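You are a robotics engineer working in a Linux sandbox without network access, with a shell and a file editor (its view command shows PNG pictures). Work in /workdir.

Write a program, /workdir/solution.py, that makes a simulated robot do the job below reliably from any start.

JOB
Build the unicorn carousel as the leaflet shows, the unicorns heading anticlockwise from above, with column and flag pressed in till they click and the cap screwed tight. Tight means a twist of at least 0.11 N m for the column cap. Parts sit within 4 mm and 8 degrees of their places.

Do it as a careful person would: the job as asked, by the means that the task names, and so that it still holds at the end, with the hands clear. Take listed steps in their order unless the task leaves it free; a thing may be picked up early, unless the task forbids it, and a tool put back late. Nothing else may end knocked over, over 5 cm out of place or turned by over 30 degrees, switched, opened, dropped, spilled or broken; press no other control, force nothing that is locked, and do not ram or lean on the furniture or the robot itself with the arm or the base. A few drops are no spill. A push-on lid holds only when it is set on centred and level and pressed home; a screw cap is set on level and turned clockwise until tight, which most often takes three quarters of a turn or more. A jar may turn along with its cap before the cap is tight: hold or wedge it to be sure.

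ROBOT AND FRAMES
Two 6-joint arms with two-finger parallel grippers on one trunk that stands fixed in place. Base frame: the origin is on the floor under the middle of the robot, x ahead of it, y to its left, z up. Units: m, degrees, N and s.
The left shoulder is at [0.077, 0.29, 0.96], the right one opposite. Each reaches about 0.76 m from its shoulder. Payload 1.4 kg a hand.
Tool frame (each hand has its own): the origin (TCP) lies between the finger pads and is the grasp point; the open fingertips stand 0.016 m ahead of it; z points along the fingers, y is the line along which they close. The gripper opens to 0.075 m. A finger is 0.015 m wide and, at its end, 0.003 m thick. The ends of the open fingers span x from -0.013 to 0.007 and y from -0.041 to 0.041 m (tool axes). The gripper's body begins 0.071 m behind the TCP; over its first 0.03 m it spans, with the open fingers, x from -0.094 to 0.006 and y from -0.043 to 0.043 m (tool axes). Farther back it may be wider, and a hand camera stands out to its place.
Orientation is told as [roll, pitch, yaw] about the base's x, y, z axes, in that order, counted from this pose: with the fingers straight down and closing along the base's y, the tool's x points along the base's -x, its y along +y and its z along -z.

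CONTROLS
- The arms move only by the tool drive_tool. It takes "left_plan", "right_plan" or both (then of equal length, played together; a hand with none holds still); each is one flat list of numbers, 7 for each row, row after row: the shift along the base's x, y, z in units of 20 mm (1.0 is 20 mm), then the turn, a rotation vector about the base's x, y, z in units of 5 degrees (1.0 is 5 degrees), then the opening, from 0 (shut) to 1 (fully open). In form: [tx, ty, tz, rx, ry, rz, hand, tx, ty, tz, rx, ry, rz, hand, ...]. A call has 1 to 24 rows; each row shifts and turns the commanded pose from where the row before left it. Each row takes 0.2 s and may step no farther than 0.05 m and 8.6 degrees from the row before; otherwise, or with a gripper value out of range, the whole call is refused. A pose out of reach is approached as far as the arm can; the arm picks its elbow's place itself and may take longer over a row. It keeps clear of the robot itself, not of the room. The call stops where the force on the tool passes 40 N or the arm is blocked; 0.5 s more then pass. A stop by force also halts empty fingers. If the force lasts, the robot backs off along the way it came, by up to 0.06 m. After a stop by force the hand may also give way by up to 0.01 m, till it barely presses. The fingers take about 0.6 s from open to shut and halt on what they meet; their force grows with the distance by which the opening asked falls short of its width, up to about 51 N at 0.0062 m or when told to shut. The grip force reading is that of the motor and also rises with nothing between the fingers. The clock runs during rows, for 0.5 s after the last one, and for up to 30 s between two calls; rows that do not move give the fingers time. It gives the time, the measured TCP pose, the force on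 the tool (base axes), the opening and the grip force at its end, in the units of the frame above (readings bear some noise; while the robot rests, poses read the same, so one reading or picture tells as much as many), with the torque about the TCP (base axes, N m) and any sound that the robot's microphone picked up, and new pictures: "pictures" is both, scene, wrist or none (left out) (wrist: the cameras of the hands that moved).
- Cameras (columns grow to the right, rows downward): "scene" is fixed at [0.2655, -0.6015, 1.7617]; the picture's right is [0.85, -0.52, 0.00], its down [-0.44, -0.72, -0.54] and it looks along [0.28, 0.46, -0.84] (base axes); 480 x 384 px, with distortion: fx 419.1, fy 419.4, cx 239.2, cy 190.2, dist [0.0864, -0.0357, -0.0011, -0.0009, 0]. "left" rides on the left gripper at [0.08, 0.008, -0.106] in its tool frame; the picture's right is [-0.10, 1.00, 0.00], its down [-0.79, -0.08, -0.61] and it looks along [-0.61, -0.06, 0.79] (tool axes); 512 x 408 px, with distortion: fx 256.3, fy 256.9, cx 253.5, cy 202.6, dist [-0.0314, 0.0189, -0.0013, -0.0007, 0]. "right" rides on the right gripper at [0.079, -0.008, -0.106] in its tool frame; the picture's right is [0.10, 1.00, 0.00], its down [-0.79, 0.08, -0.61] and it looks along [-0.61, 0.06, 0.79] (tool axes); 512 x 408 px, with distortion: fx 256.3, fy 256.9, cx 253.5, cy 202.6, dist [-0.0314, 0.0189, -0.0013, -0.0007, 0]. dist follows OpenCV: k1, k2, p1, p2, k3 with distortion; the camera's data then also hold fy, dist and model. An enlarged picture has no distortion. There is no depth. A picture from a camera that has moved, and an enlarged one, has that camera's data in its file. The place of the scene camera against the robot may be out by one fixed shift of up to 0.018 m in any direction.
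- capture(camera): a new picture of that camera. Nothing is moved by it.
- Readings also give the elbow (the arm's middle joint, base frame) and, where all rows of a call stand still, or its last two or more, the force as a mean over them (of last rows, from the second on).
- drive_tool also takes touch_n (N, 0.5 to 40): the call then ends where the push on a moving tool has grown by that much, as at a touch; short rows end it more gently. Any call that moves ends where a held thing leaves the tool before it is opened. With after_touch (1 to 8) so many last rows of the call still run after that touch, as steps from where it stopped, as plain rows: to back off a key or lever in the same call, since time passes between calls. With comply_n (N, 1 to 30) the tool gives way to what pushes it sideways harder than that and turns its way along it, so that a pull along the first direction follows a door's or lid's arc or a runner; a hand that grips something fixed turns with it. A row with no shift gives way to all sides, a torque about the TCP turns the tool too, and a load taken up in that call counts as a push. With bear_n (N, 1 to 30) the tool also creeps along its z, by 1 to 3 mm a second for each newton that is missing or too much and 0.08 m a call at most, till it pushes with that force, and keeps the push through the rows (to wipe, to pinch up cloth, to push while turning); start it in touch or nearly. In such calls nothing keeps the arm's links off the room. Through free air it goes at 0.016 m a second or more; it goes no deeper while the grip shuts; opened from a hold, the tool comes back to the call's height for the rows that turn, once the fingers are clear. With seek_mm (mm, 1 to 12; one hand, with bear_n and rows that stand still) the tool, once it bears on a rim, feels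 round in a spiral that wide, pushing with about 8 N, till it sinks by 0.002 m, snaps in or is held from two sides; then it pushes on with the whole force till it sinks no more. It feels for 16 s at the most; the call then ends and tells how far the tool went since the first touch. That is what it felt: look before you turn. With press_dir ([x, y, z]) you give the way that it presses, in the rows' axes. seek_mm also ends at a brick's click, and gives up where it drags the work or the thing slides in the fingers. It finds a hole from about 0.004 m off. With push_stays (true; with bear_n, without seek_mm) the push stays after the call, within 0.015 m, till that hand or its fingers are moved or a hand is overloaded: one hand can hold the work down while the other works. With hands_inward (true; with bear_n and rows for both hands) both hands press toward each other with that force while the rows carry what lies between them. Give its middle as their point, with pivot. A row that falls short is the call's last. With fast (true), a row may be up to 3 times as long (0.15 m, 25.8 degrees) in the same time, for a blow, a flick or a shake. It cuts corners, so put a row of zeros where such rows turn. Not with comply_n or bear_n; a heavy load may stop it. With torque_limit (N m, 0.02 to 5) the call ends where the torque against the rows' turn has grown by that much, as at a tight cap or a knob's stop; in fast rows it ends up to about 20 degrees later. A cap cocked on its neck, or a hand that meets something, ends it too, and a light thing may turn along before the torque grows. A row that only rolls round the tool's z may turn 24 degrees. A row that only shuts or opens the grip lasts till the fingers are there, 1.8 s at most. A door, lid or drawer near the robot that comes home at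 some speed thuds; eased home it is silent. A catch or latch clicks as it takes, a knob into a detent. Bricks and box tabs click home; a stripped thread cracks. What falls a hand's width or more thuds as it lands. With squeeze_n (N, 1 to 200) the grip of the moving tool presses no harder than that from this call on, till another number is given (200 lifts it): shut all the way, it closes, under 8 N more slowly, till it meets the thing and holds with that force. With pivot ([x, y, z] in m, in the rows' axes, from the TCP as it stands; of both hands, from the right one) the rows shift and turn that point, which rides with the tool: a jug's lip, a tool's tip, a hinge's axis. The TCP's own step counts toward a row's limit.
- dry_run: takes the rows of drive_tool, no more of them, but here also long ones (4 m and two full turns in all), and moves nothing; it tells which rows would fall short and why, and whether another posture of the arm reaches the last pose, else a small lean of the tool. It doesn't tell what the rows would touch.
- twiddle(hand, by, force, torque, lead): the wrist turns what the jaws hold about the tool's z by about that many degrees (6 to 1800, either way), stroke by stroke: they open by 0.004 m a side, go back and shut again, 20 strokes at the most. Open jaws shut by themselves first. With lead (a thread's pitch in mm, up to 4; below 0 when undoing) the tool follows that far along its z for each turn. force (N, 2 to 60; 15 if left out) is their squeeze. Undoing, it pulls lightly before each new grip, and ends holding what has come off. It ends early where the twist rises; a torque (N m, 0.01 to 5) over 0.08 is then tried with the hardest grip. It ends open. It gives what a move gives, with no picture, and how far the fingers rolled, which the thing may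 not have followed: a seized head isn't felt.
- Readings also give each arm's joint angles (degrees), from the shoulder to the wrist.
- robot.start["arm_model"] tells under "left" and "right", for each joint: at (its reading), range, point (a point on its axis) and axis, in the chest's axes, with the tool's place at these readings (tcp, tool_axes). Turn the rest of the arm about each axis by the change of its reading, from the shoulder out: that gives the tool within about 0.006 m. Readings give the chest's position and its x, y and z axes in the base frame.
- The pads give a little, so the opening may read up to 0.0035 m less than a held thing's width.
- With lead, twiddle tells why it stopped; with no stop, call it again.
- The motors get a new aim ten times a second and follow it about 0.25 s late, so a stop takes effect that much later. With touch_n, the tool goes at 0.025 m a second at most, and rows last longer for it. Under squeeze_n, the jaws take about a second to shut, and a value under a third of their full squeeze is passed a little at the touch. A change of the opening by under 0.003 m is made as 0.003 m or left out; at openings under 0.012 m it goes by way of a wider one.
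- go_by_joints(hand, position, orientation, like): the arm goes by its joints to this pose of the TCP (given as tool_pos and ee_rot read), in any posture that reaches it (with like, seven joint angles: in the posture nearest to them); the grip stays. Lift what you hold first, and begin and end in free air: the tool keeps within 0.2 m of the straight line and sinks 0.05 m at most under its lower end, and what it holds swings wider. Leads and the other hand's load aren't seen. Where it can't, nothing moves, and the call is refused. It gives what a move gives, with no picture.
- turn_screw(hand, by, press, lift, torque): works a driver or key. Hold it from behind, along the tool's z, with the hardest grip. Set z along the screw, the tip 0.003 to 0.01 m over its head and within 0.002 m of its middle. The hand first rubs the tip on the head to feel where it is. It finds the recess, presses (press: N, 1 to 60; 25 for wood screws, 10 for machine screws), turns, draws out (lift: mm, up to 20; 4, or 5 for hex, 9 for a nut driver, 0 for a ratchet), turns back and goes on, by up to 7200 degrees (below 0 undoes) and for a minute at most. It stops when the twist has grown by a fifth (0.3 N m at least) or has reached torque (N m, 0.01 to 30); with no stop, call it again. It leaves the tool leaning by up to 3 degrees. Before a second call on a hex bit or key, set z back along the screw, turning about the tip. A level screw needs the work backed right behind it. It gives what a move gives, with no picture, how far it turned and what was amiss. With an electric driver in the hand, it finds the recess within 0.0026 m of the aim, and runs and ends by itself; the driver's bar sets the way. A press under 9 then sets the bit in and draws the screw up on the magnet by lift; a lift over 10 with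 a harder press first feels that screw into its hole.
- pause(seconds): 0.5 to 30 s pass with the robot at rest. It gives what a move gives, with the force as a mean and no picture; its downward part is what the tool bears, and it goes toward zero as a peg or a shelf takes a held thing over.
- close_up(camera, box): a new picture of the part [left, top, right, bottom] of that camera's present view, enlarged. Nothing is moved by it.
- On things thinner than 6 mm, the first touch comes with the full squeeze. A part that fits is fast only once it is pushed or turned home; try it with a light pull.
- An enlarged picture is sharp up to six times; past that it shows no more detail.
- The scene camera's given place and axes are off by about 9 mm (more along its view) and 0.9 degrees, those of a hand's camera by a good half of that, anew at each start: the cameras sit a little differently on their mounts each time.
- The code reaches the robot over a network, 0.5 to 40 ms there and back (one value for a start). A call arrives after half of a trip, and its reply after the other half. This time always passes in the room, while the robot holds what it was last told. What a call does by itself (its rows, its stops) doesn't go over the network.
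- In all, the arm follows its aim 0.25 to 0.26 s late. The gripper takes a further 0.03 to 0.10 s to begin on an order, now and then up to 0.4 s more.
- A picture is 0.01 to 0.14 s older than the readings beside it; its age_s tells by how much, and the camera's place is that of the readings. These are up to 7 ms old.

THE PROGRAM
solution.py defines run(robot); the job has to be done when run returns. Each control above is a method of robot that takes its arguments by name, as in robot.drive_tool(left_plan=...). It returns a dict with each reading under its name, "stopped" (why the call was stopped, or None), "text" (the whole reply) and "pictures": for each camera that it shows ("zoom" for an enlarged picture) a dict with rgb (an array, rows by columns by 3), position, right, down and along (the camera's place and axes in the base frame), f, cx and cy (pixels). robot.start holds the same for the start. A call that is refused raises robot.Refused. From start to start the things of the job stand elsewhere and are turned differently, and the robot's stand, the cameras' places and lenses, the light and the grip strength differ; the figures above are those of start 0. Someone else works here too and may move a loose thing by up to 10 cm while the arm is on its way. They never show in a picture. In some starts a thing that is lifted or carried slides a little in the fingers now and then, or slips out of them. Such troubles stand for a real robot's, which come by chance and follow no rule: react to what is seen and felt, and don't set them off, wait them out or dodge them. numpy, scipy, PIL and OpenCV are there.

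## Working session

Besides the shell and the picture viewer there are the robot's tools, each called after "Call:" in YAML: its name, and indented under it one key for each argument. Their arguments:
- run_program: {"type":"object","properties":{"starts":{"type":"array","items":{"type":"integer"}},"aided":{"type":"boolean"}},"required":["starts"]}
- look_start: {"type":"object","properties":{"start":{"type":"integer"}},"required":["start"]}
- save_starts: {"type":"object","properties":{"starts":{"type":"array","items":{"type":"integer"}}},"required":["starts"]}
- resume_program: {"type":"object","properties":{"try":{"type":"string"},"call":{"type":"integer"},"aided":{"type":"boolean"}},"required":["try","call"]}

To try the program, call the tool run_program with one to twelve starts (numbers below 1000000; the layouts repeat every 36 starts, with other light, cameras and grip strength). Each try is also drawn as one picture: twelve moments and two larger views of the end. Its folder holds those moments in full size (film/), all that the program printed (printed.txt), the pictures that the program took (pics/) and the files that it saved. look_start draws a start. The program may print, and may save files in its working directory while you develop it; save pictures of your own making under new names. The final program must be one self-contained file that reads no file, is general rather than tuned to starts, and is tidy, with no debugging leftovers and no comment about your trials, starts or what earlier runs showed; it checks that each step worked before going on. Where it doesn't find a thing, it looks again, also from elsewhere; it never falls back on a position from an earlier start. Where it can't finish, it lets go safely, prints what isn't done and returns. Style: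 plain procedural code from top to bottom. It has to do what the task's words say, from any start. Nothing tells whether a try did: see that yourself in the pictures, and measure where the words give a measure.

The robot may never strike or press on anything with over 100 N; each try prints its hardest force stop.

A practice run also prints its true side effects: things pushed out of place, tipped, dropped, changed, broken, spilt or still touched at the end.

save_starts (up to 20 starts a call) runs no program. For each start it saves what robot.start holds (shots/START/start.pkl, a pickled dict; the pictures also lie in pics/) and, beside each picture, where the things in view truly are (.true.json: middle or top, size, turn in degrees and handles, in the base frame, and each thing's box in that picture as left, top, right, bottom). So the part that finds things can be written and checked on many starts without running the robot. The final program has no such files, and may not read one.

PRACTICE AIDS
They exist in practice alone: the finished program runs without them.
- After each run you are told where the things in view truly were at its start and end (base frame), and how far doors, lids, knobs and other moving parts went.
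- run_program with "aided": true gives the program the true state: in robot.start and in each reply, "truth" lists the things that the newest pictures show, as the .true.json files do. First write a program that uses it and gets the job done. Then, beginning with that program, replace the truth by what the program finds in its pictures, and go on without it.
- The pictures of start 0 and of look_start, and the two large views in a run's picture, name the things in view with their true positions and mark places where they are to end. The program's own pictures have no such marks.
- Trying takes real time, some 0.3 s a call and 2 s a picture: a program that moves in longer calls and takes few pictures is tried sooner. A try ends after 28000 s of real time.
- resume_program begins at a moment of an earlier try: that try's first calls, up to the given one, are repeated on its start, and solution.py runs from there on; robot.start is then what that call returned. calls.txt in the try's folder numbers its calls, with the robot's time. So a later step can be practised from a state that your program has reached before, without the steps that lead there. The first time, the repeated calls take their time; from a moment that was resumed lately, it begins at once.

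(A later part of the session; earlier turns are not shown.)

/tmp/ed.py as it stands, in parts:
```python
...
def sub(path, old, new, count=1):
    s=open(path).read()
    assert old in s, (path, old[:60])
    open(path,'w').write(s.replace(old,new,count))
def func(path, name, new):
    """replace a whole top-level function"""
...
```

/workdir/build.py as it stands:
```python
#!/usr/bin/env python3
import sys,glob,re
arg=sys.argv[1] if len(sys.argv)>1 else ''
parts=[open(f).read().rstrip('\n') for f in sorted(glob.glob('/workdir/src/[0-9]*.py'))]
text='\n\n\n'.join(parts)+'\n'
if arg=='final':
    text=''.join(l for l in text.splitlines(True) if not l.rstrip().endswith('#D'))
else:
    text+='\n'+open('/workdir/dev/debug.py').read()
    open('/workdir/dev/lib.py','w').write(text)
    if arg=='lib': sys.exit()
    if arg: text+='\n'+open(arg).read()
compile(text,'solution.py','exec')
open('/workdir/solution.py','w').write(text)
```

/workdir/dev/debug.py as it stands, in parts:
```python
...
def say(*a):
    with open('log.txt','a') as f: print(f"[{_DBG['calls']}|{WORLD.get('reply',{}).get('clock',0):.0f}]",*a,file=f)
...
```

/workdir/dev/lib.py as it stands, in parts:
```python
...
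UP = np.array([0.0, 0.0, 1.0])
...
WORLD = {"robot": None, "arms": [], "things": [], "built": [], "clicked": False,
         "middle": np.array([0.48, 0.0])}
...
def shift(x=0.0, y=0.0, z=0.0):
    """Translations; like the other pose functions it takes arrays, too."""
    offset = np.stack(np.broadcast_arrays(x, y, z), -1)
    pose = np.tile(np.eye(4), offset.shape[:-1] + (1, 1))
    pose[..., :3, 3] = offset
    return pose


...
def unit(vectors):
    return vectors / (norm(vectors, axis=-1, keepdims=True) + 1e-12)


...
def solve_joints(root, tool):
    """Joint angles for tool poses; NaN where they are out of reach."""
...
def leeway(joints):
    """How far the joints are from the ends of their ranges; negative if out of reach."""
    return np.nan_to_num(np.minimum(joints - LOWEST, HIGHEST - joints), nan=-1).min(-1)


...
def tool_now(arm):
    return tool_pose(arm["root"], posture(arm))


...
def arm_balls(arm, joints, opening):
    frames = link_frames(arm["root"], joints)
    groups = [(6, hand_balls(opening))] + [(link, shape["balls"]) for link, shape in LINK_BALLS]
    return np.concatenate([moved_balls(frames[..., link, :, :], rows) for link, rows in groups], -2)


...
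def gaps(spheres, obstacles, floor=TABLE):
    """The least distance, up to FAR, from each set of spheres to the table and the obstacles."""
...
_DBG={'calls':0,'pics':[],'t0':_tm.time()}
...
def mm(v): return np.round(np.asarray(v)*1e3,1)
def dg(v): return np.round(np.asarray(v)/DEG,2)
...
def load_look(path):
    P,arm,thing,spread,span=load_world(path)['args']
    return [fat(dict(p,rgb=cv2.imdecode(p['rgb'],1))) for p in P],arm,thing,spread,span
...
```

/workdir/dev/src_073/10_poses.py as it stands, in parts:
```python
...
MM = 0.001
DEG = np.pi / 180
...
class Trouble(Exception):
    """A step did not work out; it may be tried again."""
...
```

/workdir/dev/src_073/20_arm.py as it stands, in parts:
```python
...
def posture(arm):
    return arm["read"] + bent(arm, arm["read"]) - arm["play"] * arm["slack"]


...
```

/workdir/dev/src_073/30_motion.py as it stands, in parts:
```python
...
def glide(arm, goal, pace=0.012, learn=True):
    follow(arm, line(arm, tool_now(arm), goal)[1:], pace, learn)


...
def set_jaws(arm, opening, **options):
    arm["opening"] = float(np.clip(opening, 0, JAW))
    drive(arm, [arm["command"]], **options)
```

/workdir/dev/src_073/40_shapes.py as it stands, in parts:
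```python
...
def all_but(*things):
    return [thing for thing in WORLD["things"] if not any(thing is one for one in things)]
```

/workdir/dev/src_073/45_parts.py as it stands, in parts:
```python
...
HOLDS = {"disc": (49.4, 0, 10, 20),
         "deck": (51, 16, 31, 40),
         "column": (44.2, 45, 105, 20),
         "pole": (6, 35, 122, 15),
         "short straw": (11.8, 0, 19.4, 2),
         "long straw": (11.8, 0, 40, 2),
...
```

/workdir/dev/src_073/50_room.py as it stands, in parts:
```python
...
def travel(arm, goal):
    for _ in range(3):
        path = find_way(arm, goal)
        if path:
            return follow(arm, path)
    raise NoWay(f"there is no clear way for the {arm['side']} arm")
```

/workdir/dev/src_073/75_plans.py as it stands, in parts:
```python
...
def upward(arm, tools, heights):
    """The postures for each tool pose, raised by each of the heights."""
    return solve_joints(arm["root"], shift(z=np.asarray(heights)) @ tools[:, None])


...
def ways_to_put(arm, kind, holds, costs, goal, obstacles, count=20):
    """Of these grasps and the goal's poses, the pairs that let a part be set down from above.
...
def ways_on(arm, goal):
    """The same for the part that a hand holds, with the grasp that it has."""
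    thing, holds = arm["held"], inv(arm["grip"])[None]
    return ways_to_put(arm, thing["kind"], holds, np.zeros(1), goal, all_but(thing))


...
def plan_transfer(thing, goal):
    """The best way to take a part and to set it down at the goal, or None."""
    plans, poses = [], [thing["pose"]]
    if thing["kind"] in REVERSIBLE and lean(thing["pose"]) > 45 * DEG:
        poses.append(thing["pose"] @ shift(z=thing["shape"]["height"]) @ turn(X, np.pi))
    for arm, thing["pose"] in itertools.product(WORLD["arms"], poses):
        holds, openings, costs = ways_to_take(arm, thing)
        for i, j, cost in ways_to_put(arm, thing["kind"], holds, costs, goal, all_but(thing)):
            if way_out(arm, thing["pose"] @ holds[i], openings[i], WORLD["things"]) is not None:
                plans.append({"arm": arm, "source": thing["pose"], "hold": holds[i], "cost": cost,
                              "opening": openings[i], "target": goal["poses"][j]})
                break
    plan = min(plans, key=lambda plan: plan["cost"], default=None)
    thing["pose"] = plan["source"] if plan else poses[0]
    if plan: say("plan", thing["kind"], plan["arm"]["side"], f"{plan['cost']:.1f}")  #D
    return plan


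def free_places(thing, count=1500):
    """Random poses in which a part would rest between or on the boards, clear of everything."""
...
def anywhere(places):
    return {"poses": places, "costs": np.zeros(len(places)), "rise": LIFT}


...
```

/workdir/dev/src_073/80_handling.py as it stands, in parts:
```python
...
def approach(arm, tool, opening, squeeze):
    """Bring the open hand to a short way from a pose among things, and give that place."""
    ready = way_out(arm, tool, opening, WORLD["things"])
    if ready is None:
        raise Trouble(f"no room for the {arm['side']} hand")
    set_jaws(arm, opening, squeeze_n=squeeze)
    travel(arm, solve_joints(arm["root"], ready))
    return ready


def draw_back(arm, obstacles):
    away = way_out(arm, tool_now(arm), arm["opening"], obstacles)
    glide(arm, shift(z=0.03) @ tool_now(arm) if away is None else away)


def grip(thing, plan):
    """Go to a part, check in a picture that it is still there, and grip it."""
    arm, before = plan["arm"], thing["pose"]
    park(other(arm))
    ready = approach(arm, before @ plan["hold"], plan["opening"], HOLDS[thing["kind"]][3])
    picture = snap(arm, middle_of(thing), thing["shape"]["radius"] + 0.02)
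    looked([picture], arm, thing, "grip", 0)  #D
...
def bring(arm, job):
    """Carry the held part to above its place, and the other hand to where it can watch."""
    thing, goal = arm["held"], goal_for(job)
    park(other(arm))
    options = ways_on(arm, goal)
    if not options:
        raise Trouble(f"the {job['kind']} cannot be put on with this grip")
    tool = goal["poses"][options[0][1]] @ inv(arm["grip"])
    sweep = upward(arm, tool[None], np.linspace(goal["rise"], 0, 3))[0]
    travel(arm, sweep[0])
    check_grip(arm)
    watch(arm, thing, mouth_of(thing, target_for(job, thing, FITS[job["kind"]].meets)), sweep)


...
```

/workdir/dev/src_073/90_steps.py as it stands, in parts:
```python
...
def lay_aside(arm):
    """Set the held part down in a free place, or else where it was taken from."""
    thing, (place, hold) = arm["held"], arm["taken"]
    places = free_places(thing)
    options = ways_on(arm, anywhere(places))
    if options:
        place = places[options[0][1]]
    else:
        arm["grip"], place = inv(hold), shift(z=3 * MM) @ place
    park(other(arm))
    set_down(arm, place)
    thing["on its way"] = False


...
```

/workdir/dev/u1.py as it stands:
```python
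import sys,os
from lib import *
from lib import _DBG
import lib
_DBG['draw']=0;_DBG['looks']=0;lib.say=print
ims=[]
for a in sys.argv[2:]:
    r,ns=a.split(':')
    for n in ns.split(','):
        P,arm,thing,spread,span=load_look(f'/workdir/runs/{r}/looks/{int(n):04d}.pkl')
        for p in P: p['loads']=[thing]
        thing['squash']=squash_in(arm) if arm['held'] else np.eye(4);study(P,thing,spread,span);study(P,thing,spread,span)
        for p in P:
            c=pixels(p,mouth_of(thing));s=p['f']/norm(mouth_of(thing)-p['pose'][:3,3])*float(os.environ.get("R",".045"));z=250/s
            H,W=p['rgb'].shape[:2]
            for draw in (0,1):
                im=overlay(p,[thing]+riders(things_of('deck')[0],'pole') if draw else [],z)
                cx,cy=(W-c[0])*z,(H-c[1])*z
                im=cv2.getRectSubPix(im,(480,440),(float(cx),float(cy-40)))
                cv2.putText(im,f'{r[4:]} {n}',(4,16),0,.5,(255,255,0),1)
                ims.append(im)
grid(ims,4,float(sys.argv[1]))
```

```bash
cd /workdir; cat > dev/t39.py <<'EOF'
from lib import *
from lib import _DBG
import lib
_DBG['draw']=0;_DBG['looks']=0; lib.say=print
P,arm,thing,spread,span=load_look('../runs/073_start39/looks/0266.pkl')
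arm['held']=None;tool=tool_now(arm);opening=0.054;obstacles=WORLD['things']
share = np.array([-0.3,0, 0.35, 0.65, 1])[:, None]
steps = unit(share * UP - (1 - share) * tool[:3, 2])[:, None] * np.arange(17)[:, None] * 0.008
poses = shift(*np.moveaxis(steps, -1, 0)) @ tool
joints = solve_joints(arm["root"], poses)
free, shut = [gaps(arm_balls(arm, np.nan_to_num(joints), width), obstacles) for width in (opening, 0)]
np.set_printoptions(precision=0)
print(mm(free).round());print(mm(shut).round());print(dg(leeway(joints)).round());print(dg(joints[1,::4]))
EOF
./py t39.py
```

```text
[[  2.   3.   4.   2.  -4. -11. -17. -24. -30. -37. -43. -50. -56. -62. -69. -69. -73.]
 [  2.   3.   3.   3.  -3.  -9. -16. -22. -28. -34. -40. -46. -49. -48. -55. -61. -68.]
 [  2.   3.   3.   3.   2.  -3.  -8. -12. -17. -22. -24. -20. -24. -29. -34. -40. -43.]
 [  2.   3.   3.   3.   3.   3.   3.   3.   2.   3.   6.  10.   7.   6.   5.   5.   4.]
 [  2.   3.   3.   2.   2.   2.   2.   2.   2.   2.   2.   5.   6.   8.  10.  10.  11.]]
[[-24. -24. -23. -18. -10. -11. -17. -24. -30. -37. -43. -50. -56. -62. -69. -69. -73.]
 [-24. -24. -24. -19. -12.  -9. -16. -22. -28. -34. -40. -46. -49. -48. -55. -61. -68.]
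 [-24. -24. -24. -24. -19. -13.  -8. -12. -17. -22. -24. -20. -24. -29. -34. -40. -43.]
 [-24. -24. -24. -24. -24. -24. -22. -18. -13.  -8.  -6.  -2.   3.   6.   5.   5.   4.]
 [-24. -24. -24. -24. -24. -25. -25. -25. -17. -16. -13. -16. -14. -15. -13.  -9.  -4.]]
[[ 15.  15.  12.   9.   7.   4.   2.  -1.  -3.  -6.  -8. -10. -12. -15. -17. -19. -21.]
 [ 15.  15.  12.   9.   6.   4.   1.  -2.  -4.  -6.  -9. -11. -13. -16. -18. -20. -22.]
 [ 15.  15.  13.  10.   7.   5.   2.  -0.  -3.  -5.  -8. -10. -12. -14. -17. -19. -21.]
 [ 15.  15.  14.  12.  10.   8.   6.   4.   2.   0.  -2.  -4.  -6.  -8. -10. -12. -14.]
 [ 15.  15.  15.  15.  15.  14.  13.  12.  10.   9.   8.   7.   6.   4.   3.   2.   1.]]
[[ 65.  62.  84.  65.  68. -59.]
 [ 69.  64.  78.  77.  66. -50.]
 [ 73.  66.  72.  87.  63. -43.]
 [ 77.  69.  65.  96.  60. -38.]
 [ 81.  72.  56. 105.  58. -34.]]
```

```bash
cd /workdir; python3 - <<'EOF'
import sys; sys.path.insert(0,'/workdir/dev')
from ed import sub, func
P='/workdir/src/75_plans.py'
func(P,'way_out','''def retreats(arm, tool, opening, obstacles):
    """Tool poses along some straight ways between back and up, their postures and clearances."""
    share = np.array([0, 0.35, 0.65, 1])[:, None]
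    steps = unit(share * UP - (1 - share) * tool[:3, 2])[:, None] * np.arange(11)[:, None] * 0.008
    poses = shift(*np.moveaxis(steps, -1, 0)) @ tool
    joints = solve_joints(arm["root"], poses)
    reached, joints = leeway(joints) > -2 * DEG, np.nan_to_num(joints)
    return poses, joints, np.where(reached, gaps(arm_balls(arm, joints, opening), obstacles), -1)


def way_out(arm, tool, opening, obstacles):
    """The tool pose to which the open hand best draws back from a grasp, or None.

    There the jaws have nothing between them any more.
    """
    poses, joints, free = retreats(arm, tool, opening, obstacles)
    good = np.cumprod(free > np.clip(free[:, :1], -0.1, 2 * MM) - MM, 1)
    clear = np.where(good, np.minimum(free, gaps(arm_balls(arm, joints, 0), obstacles)), -1)
    scores = np.minimum(clear, 0.016) - 0.0002 * abs(np.arange(11) - 5)
    scores += 0.5 * np.clip(free[:, 1:4], -0.01, 6 * MM).mean(1, keepdims=True)
    best = np.unravel_index(scores.argmax(), scores.shape)
    return poses[best] if clear[best] > 5 * MM else None


def leaving(arm, thing, pose, hold):
    """A cost for setting a part down so that the hand has no straight way back from it."""
    opening, obstacles = (HOLDS[thing["kind"]][0] + 10) * MM, all_but(thing)
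    return 5 * (way_out(arm, pose @ hold, opening, obstacles + [{**thing, "pose": pose}]) is None)
''')
func(P,'ways_on','''def way_on(arm, goal):
    """The goal's pose to which a held part is best taken with the grasp that it has, or None."""
    thing, hold = arm["held"], inv(arm["grip"])
    options = [(cost + leaving(arm, thing, goal["poses"][j], hold), j) for _, j, cost
               in ways_to_put(arm, thing["kind"], hold[None], np.zeros(1), goal, all_but(thing))]
    return goal["poses"][min(options)[1]] if options else None
''')
sub(P,'''                plans.append({"arm": arm, "source": thing["pose"], "hold": holds[i], "cost": cost,
                              "opening": openings[i], "target": goal["poses"][j]})
                break
''','''                more = leaving(arm, thing, goal["poses"][j], holds[i])
                plans.append({"arm": arm, "source": thing["pose"], "target": goal["poses"][j],
                              "hold": holds[i], "opening": openings[i], "cost": cost + more})
                if not more:
                    break
''')
H='/workdir/src/80_handling.py'
func(H,'draw_back','''def draw_back(arm, obstacles):
    """Draw the open hand back till nothing is between its jaws, if need be in several steps."""
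    for _ in range(6):
        away = way_out(arm, tool_now(arm), arm["opening"], obstacles)
        if away is not None:
            return glide(arm, away)
        poses, _, free = retreats(arm, tool_now(arm), arm["opening"], obstacles)
        scores = np.minimum(free[:, 1:4].min(1), 5 * MM) + 0.5 * MM * np.arange(len(free))
        say("no way out", mm(scores))  #D
        glide(arm, poses[scores.argmax(), 3])
''')
sub(H,'''    set_jaws(arm, opening, squeeze_n=squeeze)
    travel(arm, solve_joints(arm["root"], ready))
''','''    if gaps(arm_balls(arm, posture(arm), opening), WORLD["things"]) < 0:
        draw_back(arm, WORLD["things"])
    set_jaws(arm, opening, squeeze_n=squeeze)
    travel(arm, solve_joints(arm["root"], ready))
''')
sub(H,'''    options = ways_on(arm, goal)
    if not options:
        raise Trouble(f"the {job['kind']} cannot be put on with this grip")
    tool = goal["poses"][options[0][1]] @ inv(arm["grip"])
    sweep = upward(arm, tool[None], np.linspace(goal["rise"], 0, 3))[0]
''','''    place = way_on(arm, goal)
    if place is None:
        raise Trouble(f"the {job['kind']} cannot be put on with this grip")
    sweep = upward(arm, place[None] @ inv(arm["grip"]), np.linspace(goal["rise"], 0, 3))[0]
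''')
S='/workdir/src/90_steps.py'
sub(S,'''    thing, (place, hold) = arm["held"], arm["taken"]
    places = free_places(thing)
    options = ways_on(arm, anywhere(places))
    if options:
        place = places[options[0][1]]
    else:
        arm["grip"], place = inv(hold), shift(z=3 * MM) @ place
''','''    thing, (source, hold) = arm["held"], arm["taken"]
    place = way_on(arm, anywhere(free_places(thing)))
    if place is None:
        arm["grip"], place = inv(hold), shift(z=3 * MM) @ source
''')
EOF
grep -n "ways_on" src/*.py; ./lg 073_start48 'poles|settled|spin found' 175 1155 1215 | cut -c1-175 | head -70
```

```text
[1158|2044]   axle 0.71 0.69 [224 227] base [ 0.3 -1.1  1.1][0.16 0.02 0.  ] cam [-0.3 -0.6 -0.4][-0.03  0.15 -0.01] deck [0.36 2.68]
[1158|2044] look cap [0.33 0.41] [114  39] [-1.1 -1.   0.2][ 0.36 -0.19  0.02]
[1158|2044] in hand 0.30/0.33 [0. 0. 0.][0. 0. 0.]
[1158|2044] aim 2 [-2.9 -0.1 -4.2][2.61 1.87 0.03]
[1165|2055]   axle 0.69 0.55 [239 229] base [-0.1 -1.3  1. ][0.21 0.02 0.  ] cam [-1.5 -1.9 -2.1][ 0.21  0.03 -0.01] deck [0.27 3.77]
[1165|2055]   axle 0.31 0.31 [240 235] base [-0.6 -0.3  1.1][ 0.03 -0.02  0.  ] cam [ 0.6  1.6 -0.1][0.08 0.34 0.08] deck [-0.03  0.47]
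[1165|2055]   axle 0.26 0.33 [243 250] base [-0.4 -1.6  0. ][ 0.02  0.1  -0.  ] cam [-1.3 -1.5 -0.3][-0.23  0.13  0.04] deck [-2.41  0.53]
[1165|2055]   axle 0.23 0.42 [240 225] base [0.5 0.3 1. ][ 0.02  0.05 -0.  ] cam [-0.9  0.7  1.4][-0.07  0.07  0.24] deck [-0.41  0.95]
[1165|2055] look cap [0.34 0.51] [113  39] [-0.   0.2  1. ][-0.04 -0.15 -0.  ]
[1165|2055] in hand 0.34/0.36 [0. 0. 0.][0. 0. 0.]
[1165|2055] aim 3 [-3.2 -0.9 -4.3][1.89 1.1  0.04]
[1172|2068]   axle 0.30 0.39 [237 226] base [-0.5 -0.6  0.5][0.06 0.04 0.  ] cam [-1.9  0.3 -0.2][-0.26 -0.09  0.35] deck [-1.31  1.16]
[1172|2068]   axle 0.34 0.29 [237 238] base [-0.4 -0.4  0.8][ 0.03 -0.03  0.  ] cam [-0.2 -0.1  0.2][0.01 0.02 0.02] deck [0.3  0.34]
[1172|2068]   axle 0.32 0.38 [234 214] base [-0.9 -1.   0.7][ 0.07  0.09 -0.  ] cam [-0.5  1.1 -0.5][-0.24 -0.02  0.23] deck [-1.97  2.05]
[1172|2068]   axle 0.27 0.23 [237 244] base [0.1 0.4 0. ][-0.02 -0.02  0.  ] cam [-0.2 -0.3  0.3][-0.05  0.23  0.  ] deck [ 0.57 -0.17]
[1172|2068]   axle 0.30 0.37 [244 231] base [-1.2 -1.2  0.4][0.03 0.09 0.  ] cam [-1.8 -0.5 -1.2][-0.19 -0.01  0.24] deck [-2.11  1.08]
[1172|2068]   axle 0.32 0.35 [242 229] base [-1.1 -1.5  0.3][0.03 0.08 0.  ] cam [-1.9 -0.5 -1.2][-0.18  0.08  0.25] deck [-1.91  0.99]
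[1172|2068]   axle 0.26 0.30 [245 240] base [ 1.1 -0.1 -0.2][-0.03  0.12  0.  ] cam [-1.2 -0.7 -0.6][-0.2   0.16  0.12] deck [-2.89 -0.01]
[1172|2068]   colours 0.00 0.00 0.00 0.43
[1172|2068] MISHAP the carousel is not as it was
[1179|2084]   axle 0.82 0.86 [455 414] base [0.5 1.  0.7][-0.05 -0.   -0.  ] cam [ 0.5 -0.6 -0.5][-0.01  0.11 -0.03] deck [-0.02 -0.16]
[1184|2104] watch seen 0.62 0.88 across 0.90 [ -38.8 -241.3   79.6]
[1184|2104] left [-32.37  19.19  89.44  39.14  -0.46  -2.8 ]
[1186|2104]   axle 0.25 0.40 [224 290] base [-0.1 -0.2  1.7][ 0.07  0.02 -0.  ] cam [ 0.7  1.8 -2.2][-0.36 -0.15 -0.06] deck [-0.37  1.65]
[1186|2104]   axle 0.23 0.24 [227 288] base [-0.1 -0.5  1.5][ 0.03 -0.01 -0.  ] cam [-0.7  1.8 -0.3][ 0.06 -0.1   0.16] deck [0.25 0.23]
[1186|2104]   axle 0.28 0.39 [229 294] base [-0.6 -0.3  1.8][ 0.05 -0.02  0.  ] cam [ 0.  -1.1 -0.6][-0.4  -0.14 -0.03] deck [0.48 1.  ]
[1186|2104]   axle 0.22 0.38 [229 295] base [ 0.4 -0.3  2.1][ 0.08  0.01 -0.  ] cam [ 0.1  0.5 -0.3][-0.15  0.02 -0.  ] deck [0.47 1.46]
[1186|2104]   axle 0.29 0.39 [228 296] base [-1.1 -0.6  2.1][ 0.03 -0.02  0.  ] cam [-0.2 -1.2 -0.8][-0.33 -0.1  -0.  ] deck [0.41 0.68]
[1186|2104]   axle 0.29 0.37 [224 300] base [-3.1 -7.8  5. ][ 0.05  0.05 -0.  ] cam [-0.4 -2.  -0.8][-0.13 -0.09  0.  ] deck [-1.34  1.05]
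[1186|2104]   axle 0.19 0.35 [236 305] base [2.1 8.1 0.4][-0.05  0.04  0.  ] cam [ 0.2 -0.7 -0.1][-0.24 -0.01 -0.05] deck [-0.94 -0.62]
[1186|2104]   colours 0.00 0.00 0.50 0.46
[1186|2104] MISHAP the carousel is not as it was
[1198|2134]   axle 0.87 0.84 [504 429] base [ 0.  -0.1  0.6][-0.11 -0.02 -0.  ] cam [ 0.4 -0.3  1.3][ 0.15  0.19 -0.07] deck [-0.07 -0.08]
[1204|2150] recognise cap share 0.51 colours 0.95 [443.8 214.8 749.3] lean 152.2 moved 12.8
[1204|2150] gap -3.7
[1204|2150] plan cap left 1.0
[1207|2160] gap -2.9
[1207|2160] take cap left share 0.51 colours 0.78 [ 1.2 -1.  -0.1][ 0.8  -0.05 -0.03]
[1210|2167]   width 31.7 7.1 [-1.9  0.2 -1.2][-1.05 -0.24  0.84]
```

```bash
cd /workdir; ./lg 073_start48 'poles|settled|spin found|axle|gap' 165 1095 1158 | head -40;  ./lg 073_start48 'poles|settled|spin found|axle|gap' 165 1210 1345 | head -50; ./build.py lib;  R=0.07 ./py u1.py 0.8 073_start48:1147,1158 > /dev/null; ls runs/073_start48/looks | awk -F. '$1>1100 && $1<1340' | tr '\n' ' '
```

```text
[1096|1930] look white unicorn [0.68 0.73] [115 102] [-0.4  0.1  0.3][-0.44  0.34  0.08]
[1096|1930] thread [-0.35  0.92  0.8 ]
[1097|1933] lower 0.0 0.3 [0.8 1.  0.3][-0.05 -0.06  0.1 ] [-0.4  -0.2   3.2  -0.04  0.09 -0.06]
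[1099|1933] look white unicorn [0.65 0.73] [115  89] [-0.1  0.2  0. ][0.   0.08 0.21]
[1099|1933] thread [ 0.3  -0.62  0.34]
[1103|1938] look white unicorn [0.68 0.79] [59 97] [ 1.3  1.8 -0.3][-3.88 -0.26 -1.36]
[1103|1938] ON share 0.70 colours 0.57 of 0.42 [ 1.3  1.8 -0.3][-3.88 -0.26 -1.36]
[1103|1938] saved w15
[1103|1938] saved s08
[1103|1938] PUT canopy real 1421 MB 742
[1103|1938] plan canopy left 0.4
[1108|1952] take canopy left share 0.81 colours 0.51 [ 1.  -0.1 -2.2][-0.03  0.53 -0.  ]
[1112|1961]   width 28.5 3.8 [ 0.6 -0.6  0.5][0.83 0.38 0.53]
[1115|1972] watch seen 1.00 1.00 across 1.00 [-152.6 -246.8   75.6]
[1115|1972] left [-33.06   0.53 111.27  11.05  -0.46  -1.01]
[1117|1972] look canopy [0.74 0.68] [208 146] [ 1.8 -3.1 -0.8][-0.67  0.09 -0.61]
[1117|1972] aim 0 [ -1.6   5.1 -51.3][-0.05  0.23 -0.01]
[1122|1980] look canopy [0.82 0.64] [204 164] [ 0.5 -0.   0.6][-0.16 -0.31  0.26]
[1122|1980] aim 1 [-0.8 -2.6 -1.3][ 0.52 -0.36 -0.01]
[1126|1985] look canopy [0.78 0.61] [203 166] [0.1 0.1 0.6][-0.05 -0.04  0.54]
[1126|1985] aim 2 [-0.4  0.9  1.1][-0.53 -0.44 -0.  ]
[1130|1989] look canopy [0.82 0.84] [163 204] [-1.7 -0.1  1.5][-0.1  -0.29 -0.28]
[1130|1989] ON share 0.81 colours 0.44 of 0.45 [-1.7 -0.1  1.5][-0.1  -0.29 -0.28]
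[1130|1989] saved w16
[1130|1989] saved s09
[1130|1989] PUT cap real 1459 MB 742
[1130|1989] plan cap left 0.7
[1134|1999] take cap left share 0.86 colours 0.90 [-0.2 -3.1  0.1][ 0.16  0.56 -0.  ]
[1137|2006]   width 31.3 5.4 [-1.2  0.3 -0.3][-0.31  0.71  0.66]
[1140|2018] watch seen 1.00 0.95 across 1.00 [-160.4 -236.4  128.7]
[1140|2018] left [-32.86  16.47  91.22  35.98   0.52  -0.16]
[1142|2018] look cap [0.33 0.46] [123  39] [3.9 1.  1.4][-1.03 -2.46 -0.02]
[1142|2018] in hand 0.36/0.34 [0. 0. 0.][0. 0. 0.]
[1142|2018] aim 0 [ -4.2   1.1 -10.9][-0.04  2.   -0.05]
[1150|2031] look cap [0.32 0.44] [124  39] [-0.7 -0.8  1.9][ 0.32 -0.18  0.01]
[1150|2031] in hand 0.37/0.33 [0. 0. 0.][0. 0. 0.]
[1150|2031] aim 1 [-3.2 -2.  -4.8][2.   0.42 0.01]
[1158|2044] look cap [0.33 0.41] [114  39] [-1.1 -1.   0.2][ 0.36 -0.19  0.02]
[1158|2044] in hand 0.30/0.33 [0. 0. 0.][0. 0. 0.]
[1158|2044] aim 2 [-2.9 -0.1 -4.2][2.61 1.87 0.03]
[1210|2167]   width 31.7 7.1 [-1.9  0.2 -1.2][-1.05 -0.24  0.84]
[1222|2200] recognise cap share 0.83 colours 0.99 [385.  418.4 763.4] lean 135.1 moved 42.1
[1222|2200] plan cap left 0.8
[1225|2209] take cap left share 0.74 colours 0.90 [-1.   1.   0.1][-0.25  1.93  1.  ]
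[1228|2215]   width 32.0 7.2 [-1.5 -0.1 -3. ][-0.03 -0.06 -0.13]
[1241|2255] recognise cap share 0.51 colours 0.98 [324.1   4.2 756.6] lean 149.9 moved 35.0
[1241|2255] plan cap left 1.1
[1244|2263] take cap left share 0.70 colours 0.95 [ 0.6 -1.5 -1.8][3.48 0.52 0.06]
[1249|2274]   width 32.2 6.9 [ 1.3 -2.2  2.8][-0.35  0.58  0.06]
[1260|2307] recognise cap share 0.75 colours 0.87 [371.4 440.7 761.5] lean 134.6 moved 10.3
[1260|2307] plan cap left 1.5
[1263|2314] take cap left share 0.70 colours 0.95 [0.5 0.8 0.8][ 0.08 -0.51 -0.52]
[1268|2324]   width 33.4 4.3 [ 0.9 -0.1 -1.1][ 0.26 -1.29 -0.18]
[1281|2361] recognise cap share 0.78 colours 0.99 [332.3 -82.5 752.7] lean 134.7 moved 21.0
[1281|2361] plan cap right 0.8
[1284|2370] take cap right share 0.83 colours 0.95 [-0.2 -0.4 -0.4][ 0.01  0.14 -0.13]
[1287|2378]   width 31.7 6.6 [-0.5  0.4  0.6][-0.3  -0.62  0.74]
[1297|2399] recognise cap share 0.86 colours 0.90 [335.5 -75.2 758. ] lean 89.8 moved 1.9
[1297|2399] MISHAP the cap cannot be taken
[1307|2424] recognise cap share 0.81 colours 0.75 [336.3 -74.9 757. ] lean 89.8 moved 1.2
[1307|2424] plan cap right 0.5
[1310|2431] take cap right share 0.85 colours 0.95 [ 0.4 -1.4 -0. ][ 0.31  0.48 -0.45]
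[1313|2438]   width 31.7 6.5 [ 0.2 -0.3 -0.5][-0.47  0.26  0.79]
[1318|2456] watch seen 1.00 0.97 across 0.95 [-106.6  219.1   71.8]
[1318|2456] right [ 43.97  13.29 116.82 -16.51   1.39   1.22]
[1320|2456] look cap [0.92 0.78] [111  69] [-0.4  0.2  2.2][-0.46  0.77 -0.01]
[1320|2456] aim 0 [  1.3  -0.9 -12.6][ 0.67 -1.87  0.01]
[1328|2469] look cap [0.89 0.72] [91 69] [ 0.3  0.4 -0.1][-0.86  0.89  0.  ]
[1328|2469] aim 1 [ 1.6 -0.8 -1.1][ 1.11 -1.8   0.01]
[1332|2474] look cap [0.81 0.71] [84 70] [ 0.2  0.1 -0. ][ 0.01 -0.    0.  ]
[1332|2474] aim 2 [ 0.  -0.1  0.3][ 0.23 -0.55  0.01]
[1333|2476] plunge -3.0 [ 0.    0.62  0.   -0.06 -0.    0.  ] [-1.6  -2.2   2.7  -0.05  0.06  0.02]
[1335|2476] look cap [0.73 0.76] [81 71] [-0.  -0.   0.2][ 0.76 -0.36 -0.01]
[1335|2476] engage [ 0.03 -0.13 -3.63] aimed [0.1 0.1] landed [0.1 0. ]
[1336|2479] lower 0 -0.1 [ 0.5 -0.3 -0.1][ 0.36  0.26 -0.18] [-0.9  -1.6  -0.2   0.1  -0.03  0.06]
[1338|2479] look cap [0.75 0.72] [83 71] [ 0.1 -0.   0. ][-0.11 -0.06 -0.01]
[1338|2479] seat 0 [-0.01 -0.07 -0.12]
[1342|2483] look cap [0.83 0.82] [109  97] [ 0.1 -1.3 -0.1][ 0.35  0.46 -0.  ]
[1342|2483] ON share 0.79 colours 0.97 of 0.97 [ 0.1 -1.3 -0.1][ 0.35  0.46 -0.  ]
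[1342|2483] saved w17
[1342|2483] saved s10
[1342|2483] screwing left 3.2 25 60.0
1103.pkl 1108.pkl 1117.pkl 1122.pkl 1126.pkl 1130.pkl 1134.pkl 1142.pkl 1150.pkl 1158.pkl 1165.pkl 1172.pkl 1186.pkl 1204.pkl 1207.pkl 1222.pkl 1225.pkl 1241.pkl 1244.pkl 1260.pkl 1263.pkl 1281.pkl 1284.pkl 1297.pkl 1307.pkl 1310.pkl 1320.pkl 1328.pkl 1332.pkl 1335.pkl 1338.pkl Traceback (most recent call last):
  File "/workdir/dev/u1.py", line 10, in <module>
    P,arm,thing,spread,span=load_look(f'/workdir/runs/{r}/looks/{int(n):04d}.pkl')
                            ~~~~~~~~~^^^^^^^^^^^^^^^^^^^^^^^^^^^^^^^^^^^^^^^^^^^^^
  File "/workdir/dev/lib.py", line 3542, in load_look
    P,arm,thing,spread,span=load_world(path)['args']
                            ~~~~~~~~~~^^^^^^
  File "/workdir/dev/lib.py", line 3523, in load_world
    D=load(path);WORLD.update(D['extra']);WORLD['arms']=D['arms'];WORLD['things']=D['things']
  File "/workdir/dev/lib.py", line 3489, in load
    def load(path): return _pk.load(open(path,'rb'))
                                    ~~~~^^^^^^^^^^^
FileNotFoundError: [Errno 2] No such file or directory: '/workdir/runs/073_start48/looks/1147.pkl'
```

```bash
cd /workdir; R=0.07 ./py u1.py 0.75 073_start48:1142,1158 2>&1 | tail -3; cat src/70_search.py | sed -n 100,260p
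```

```text
  axle 0.31 0.35 [242 247] base [-0.9 -0.3  0.5][ 0.03  0.08 -0.  ] cam [-0.9  0.1 -0.7][-0.06 -0.11  0.15] deck [-2.03  1.14]
  axle 0.26 0.27 [247 282] base [-0.1 -0.   0.4][-0.09  0.07  0.  ] cam [-0.3  0.1  0.4][0.01 0.05 0.06] deck [-2.27 -1.67]
look cap [0.29 0.45] [113  40] [-0.2 -0.1 -0.1][ 0.22 -0.17  0.01]
            rows = np.r_[rows[best], rows[RANDOM.choice(best, 400)] + steps * free]
        found.append((scores[best[0]], poses[best[0]]))
    thing["scores"] = sorted([score for score, _ in found])[::-1]  #D
    return [pose for _, pose in sorted(found, key=lambda pair: -pair[0])]


def variants(thing, pose):
    """The pose turned in the ways that the thing's colours cannot tell apart."""
    centre = shift(*carry(pose, thing["shape"]["paint"][0][1].mean(0)))
    return [centre @ turn(Z, yaw * DEG) @ inv(centre) @ pose
            for yaw in thing["shape"].get("yaws", [0])]


def refine(thing, pictures, guesses, doubt=4 * MM, spread=(15, 10), lead=0.0):
    """Fit the outline from each guess and keep the best; gives the share of it that fits.

    The first guess has a lead over the others.
    """
    if thing["shape"].get("level"):
        spread = (20, 20, 1), (0.3, 0.3, 10)
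    cameras, found = [picture["pose"] for picture in pictures], []
    draw, _DBG["draw"] = _DBG.get("draw"), 0  #D
    for thing["pose"] in guesses:
        fit(pictures, [([thing], doubt)],
            [near(thing, *spread)] + [near(picture, 0.8, 0.15) for picture in pictures])
        share = share_of([thing])
        found.append((share + 0.4 * colour_share(pictures, thing) + lead * (not found),
                      thing["pose"], thing["match"], thing["points"]))
        for picture, camera in zip(pictures, cameras):
            picture["pose"] = camera
    _, thing["pose"], thing["match"], thing["points"] = max(found, key=lambda option: option[0])
    _DBG["draw"] = draw; fitted(pictures, [thing], None)  #D
    return share_of([thing])


def refit(thing, pictures, doubt=4 * MM, spread=(15, 10)):
    """Fit a thing that may have come to lean a little; a pole is also tried along its length."""
    shape = thing["shape"]
    foot = shape["corners"][carry(thing["pose"], shape["corners"])[:, 2].argmin()]
    share = refine(thing, pictures, tipped(thing["pose"], foot, 4, 12), doubt, spread, 0.1)
    if thing["kind"] != "pole":
        return share
    lowest = min(ground_gap(shape, thing["pose"]), 0) - 5 * MM
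    guesses = [pose for pose in thing["pose"] @ shift(z=np.r_[0:55:9, -9:-55:-9] * MM)
               if ground_gap(shape, pose) > lowest]
    return refine(thing, pictures, guesses, 2 * MM, spread, 0.03)


def ground_under(points):
    """The height of the table, the board or the carousel's top below each point."""
    heights = np.full(np.shape(points)[:-1], TABLE)
    for board in things_of("pole board", "unicorn board"):
        over = (abs(carry(inv(board["pose"]), points)[..., :2]) < [0.139, 0.134]).all(-1)
        heights[over] += BOARD * MM
    for thing in things_of("base") + [deck for deck in things_of("deck") if deck["placed"]]:
        solid = thing["shape"]["solids"][0]
        over = norm((points - thing["pose"][:3, 3])[..., :2], axis=-1) < solid[6]
        heights[over] = thing["pose"][2, 3] + 2 * solid[5]
    return heights


def ground_gap(shape, pose):
    """How high the lowest point of a shape is above what is under it."""
    corners, middle = carry(pose, shape["corners"]), carry(pose, shape["middle"])
    gap = (corners[:, 2] - ground_under(corners + 4 * MM * unit(middle - corners))).min()
    return gap if gap > -4 * MM else corners[:, 2].min() - ground_under(middle[None])[0]


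def lay_down(thing, pictures):
    """Move a loose thing along the line of sight till it rests on the table or on a board."""
    gap = ground_gap(thing["shape"], thing["pose"])
    flat = abs(wrapped(lean(thing["pose"]), 90 * DEG)) < 3 * DEG or thing["kind"] == "flag"
    if -8 * MM < gap < (5 * MM if flat else 0):
        sight = unit(sum(unit(picture["pose"][:3, 3] - middle_of(thing)) for picture in pictures))
        step = sight * sight[2] / (sight[2] ** 2 + 0.2)       # a level view tells no distance
        thing["pose"] = shift(-gap * step[0], -gap * step[1], -gap) @ thing["pose"]
    say("gap", mm(gap))  #D


def colour_share(pictures, thing):
    """Of a thing's coloured points that nothing else hides, the share that shows its colour."""
    others, hits = [one for one in all_but(thing) if one["sure"]], [0]
    for picture, (colour, local) in itertools.product(pictures, thing["shape"]["paint"]):
        points, eye = carry(thing["pose"], local), picture["pose"][:3, 3]
        seen = ~(hidden_by_balls(picture["hands"], points, eye)
                 | hidden_by_things(others, points, eye))
        shown = sample(np.float32(coloured(picture, colour, 0.1)), pixels(picture, points)[None])
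        hits.extend(shown[0, seen])
    return np.mean(hits)


def recognise(thing, pictures):
    """Find a thing's exact pose in close pictures; tells whether it is there."""
    looked(pictures, pictures[0]["arm"], thing, "recognise", 0)  #D
    maps, before = evidence(pictures, thing), thing["pose"]
    share = refit(thing, pictures) if thing["sure"] else 0
    for _ in range(2):
        if share < 0.77:
            guesses = [variant for pose in search(thing, pictures, maps)
                       for variant in variants(thing, pose)]
            refine(thing, pictures, guesses + [thing["pose"]])
            share = refit(thing, pictures)
    if thing["kind"] == "column":                         # its clear neck may be at the other end
        reverse = thing["pose"] @ shift(z=112.7 * MM) @ turn(X, np.pi)
        share = refine(thing, pictures, [thing["pose"], reverse], 2 * MM)
    colours = support(pictures, maps, thing["shape"], thing["pose"][None]).mean()
    say("recognise", thing["kind"], f"share {share:.2f} colours {colours:.2f}", mm(middle_of(thing)), f"lean {lean(thing['pose']) / DEG:.1f} moved {norm(difference(thing['pose'], before)[:3]) / MM:.1f}")  #D
    thing["sure"] = (share > (0.4 if colours > 0.9 else 0.5) and colours > 0.1
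                     or share > 0.75 and colour_share(pictures, thing) > 0.3)
    if thing["kind"] == "pole":                           # many an edge looks like half a pole
        thing["sure"] &= share > 0.76 and ground_gap(thing["shape"], thing["pose"]) < 15 * MM
    if thing["sure"]:
        lay_down(thing, pictures)
    else:
        thing["pose"] = before
    return thing["sure"]


def nearer_arm(point):
    return min(WORLD["arms"], key=lambda arm: norm(arm["stand"][:3, 3] - point))


def views_of(thing, margin=0.015):
    """Pictures of a thing from two sides."""
    centre, radius = middle_of(thing), thing["shape"]["radius"]
    arm = min(WORLD["arms"], key=lambda arm: bool(arm["held"]) + norm(arm["stand"][:3, 3] - centre))
    park(other(arm))
    _DBG["tag"] = (thing["kind"], _DBG["calls"], thing["pose"].copy())  #D
    corners = thing["shape"]["corners"]
    points = centre + 0.8 * (carry(thing["pose"], RANDOM.choice(corners, 24)) - centre)
    postures = viewpoints(arm, centre, radius + margin, (0.17 + radius, 0.36 + radius), (25, 85))
    return [snap(arm, centre, radius + margin)
            for _ in tour(arm, postures, points, all_but(thing), 2, 0.3 + radius)]


def survey(arms, xs, ys, count):
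    """Pictures of a part of the table; each arm takes those of its own side."""
    pictures = []
    _DBG["tag"] = None  #D
    for arm in arms:
        park(other(arm))
        points = lattice(xs, ys, [TABLE + 0.01])
        points = points[(points[:, 1] * arm["sign"] > -0.1) | (len(arms) == 1)]
        postures = viewpoints(arm, points, 0.1, (0.3, 0.5), (35, 90))
        pictures += [snap(arm) for _ in tour(arm, postures, points, WORLD["things"], count, 0.42)]
    return pictures


def survey_table():
    x, y = WORLD["middle"]
    xs, ys = x + np.arange(-0.2, 0.32, 0.05), y + np.arange(-0.56, 0.55, 0.05)
    return survey(WORLD["arms"], xs, ys, 7)


def is_there(thing):
    try:
        return recognise(thing, views_of(thing))
    except NoWay:
        return False
```

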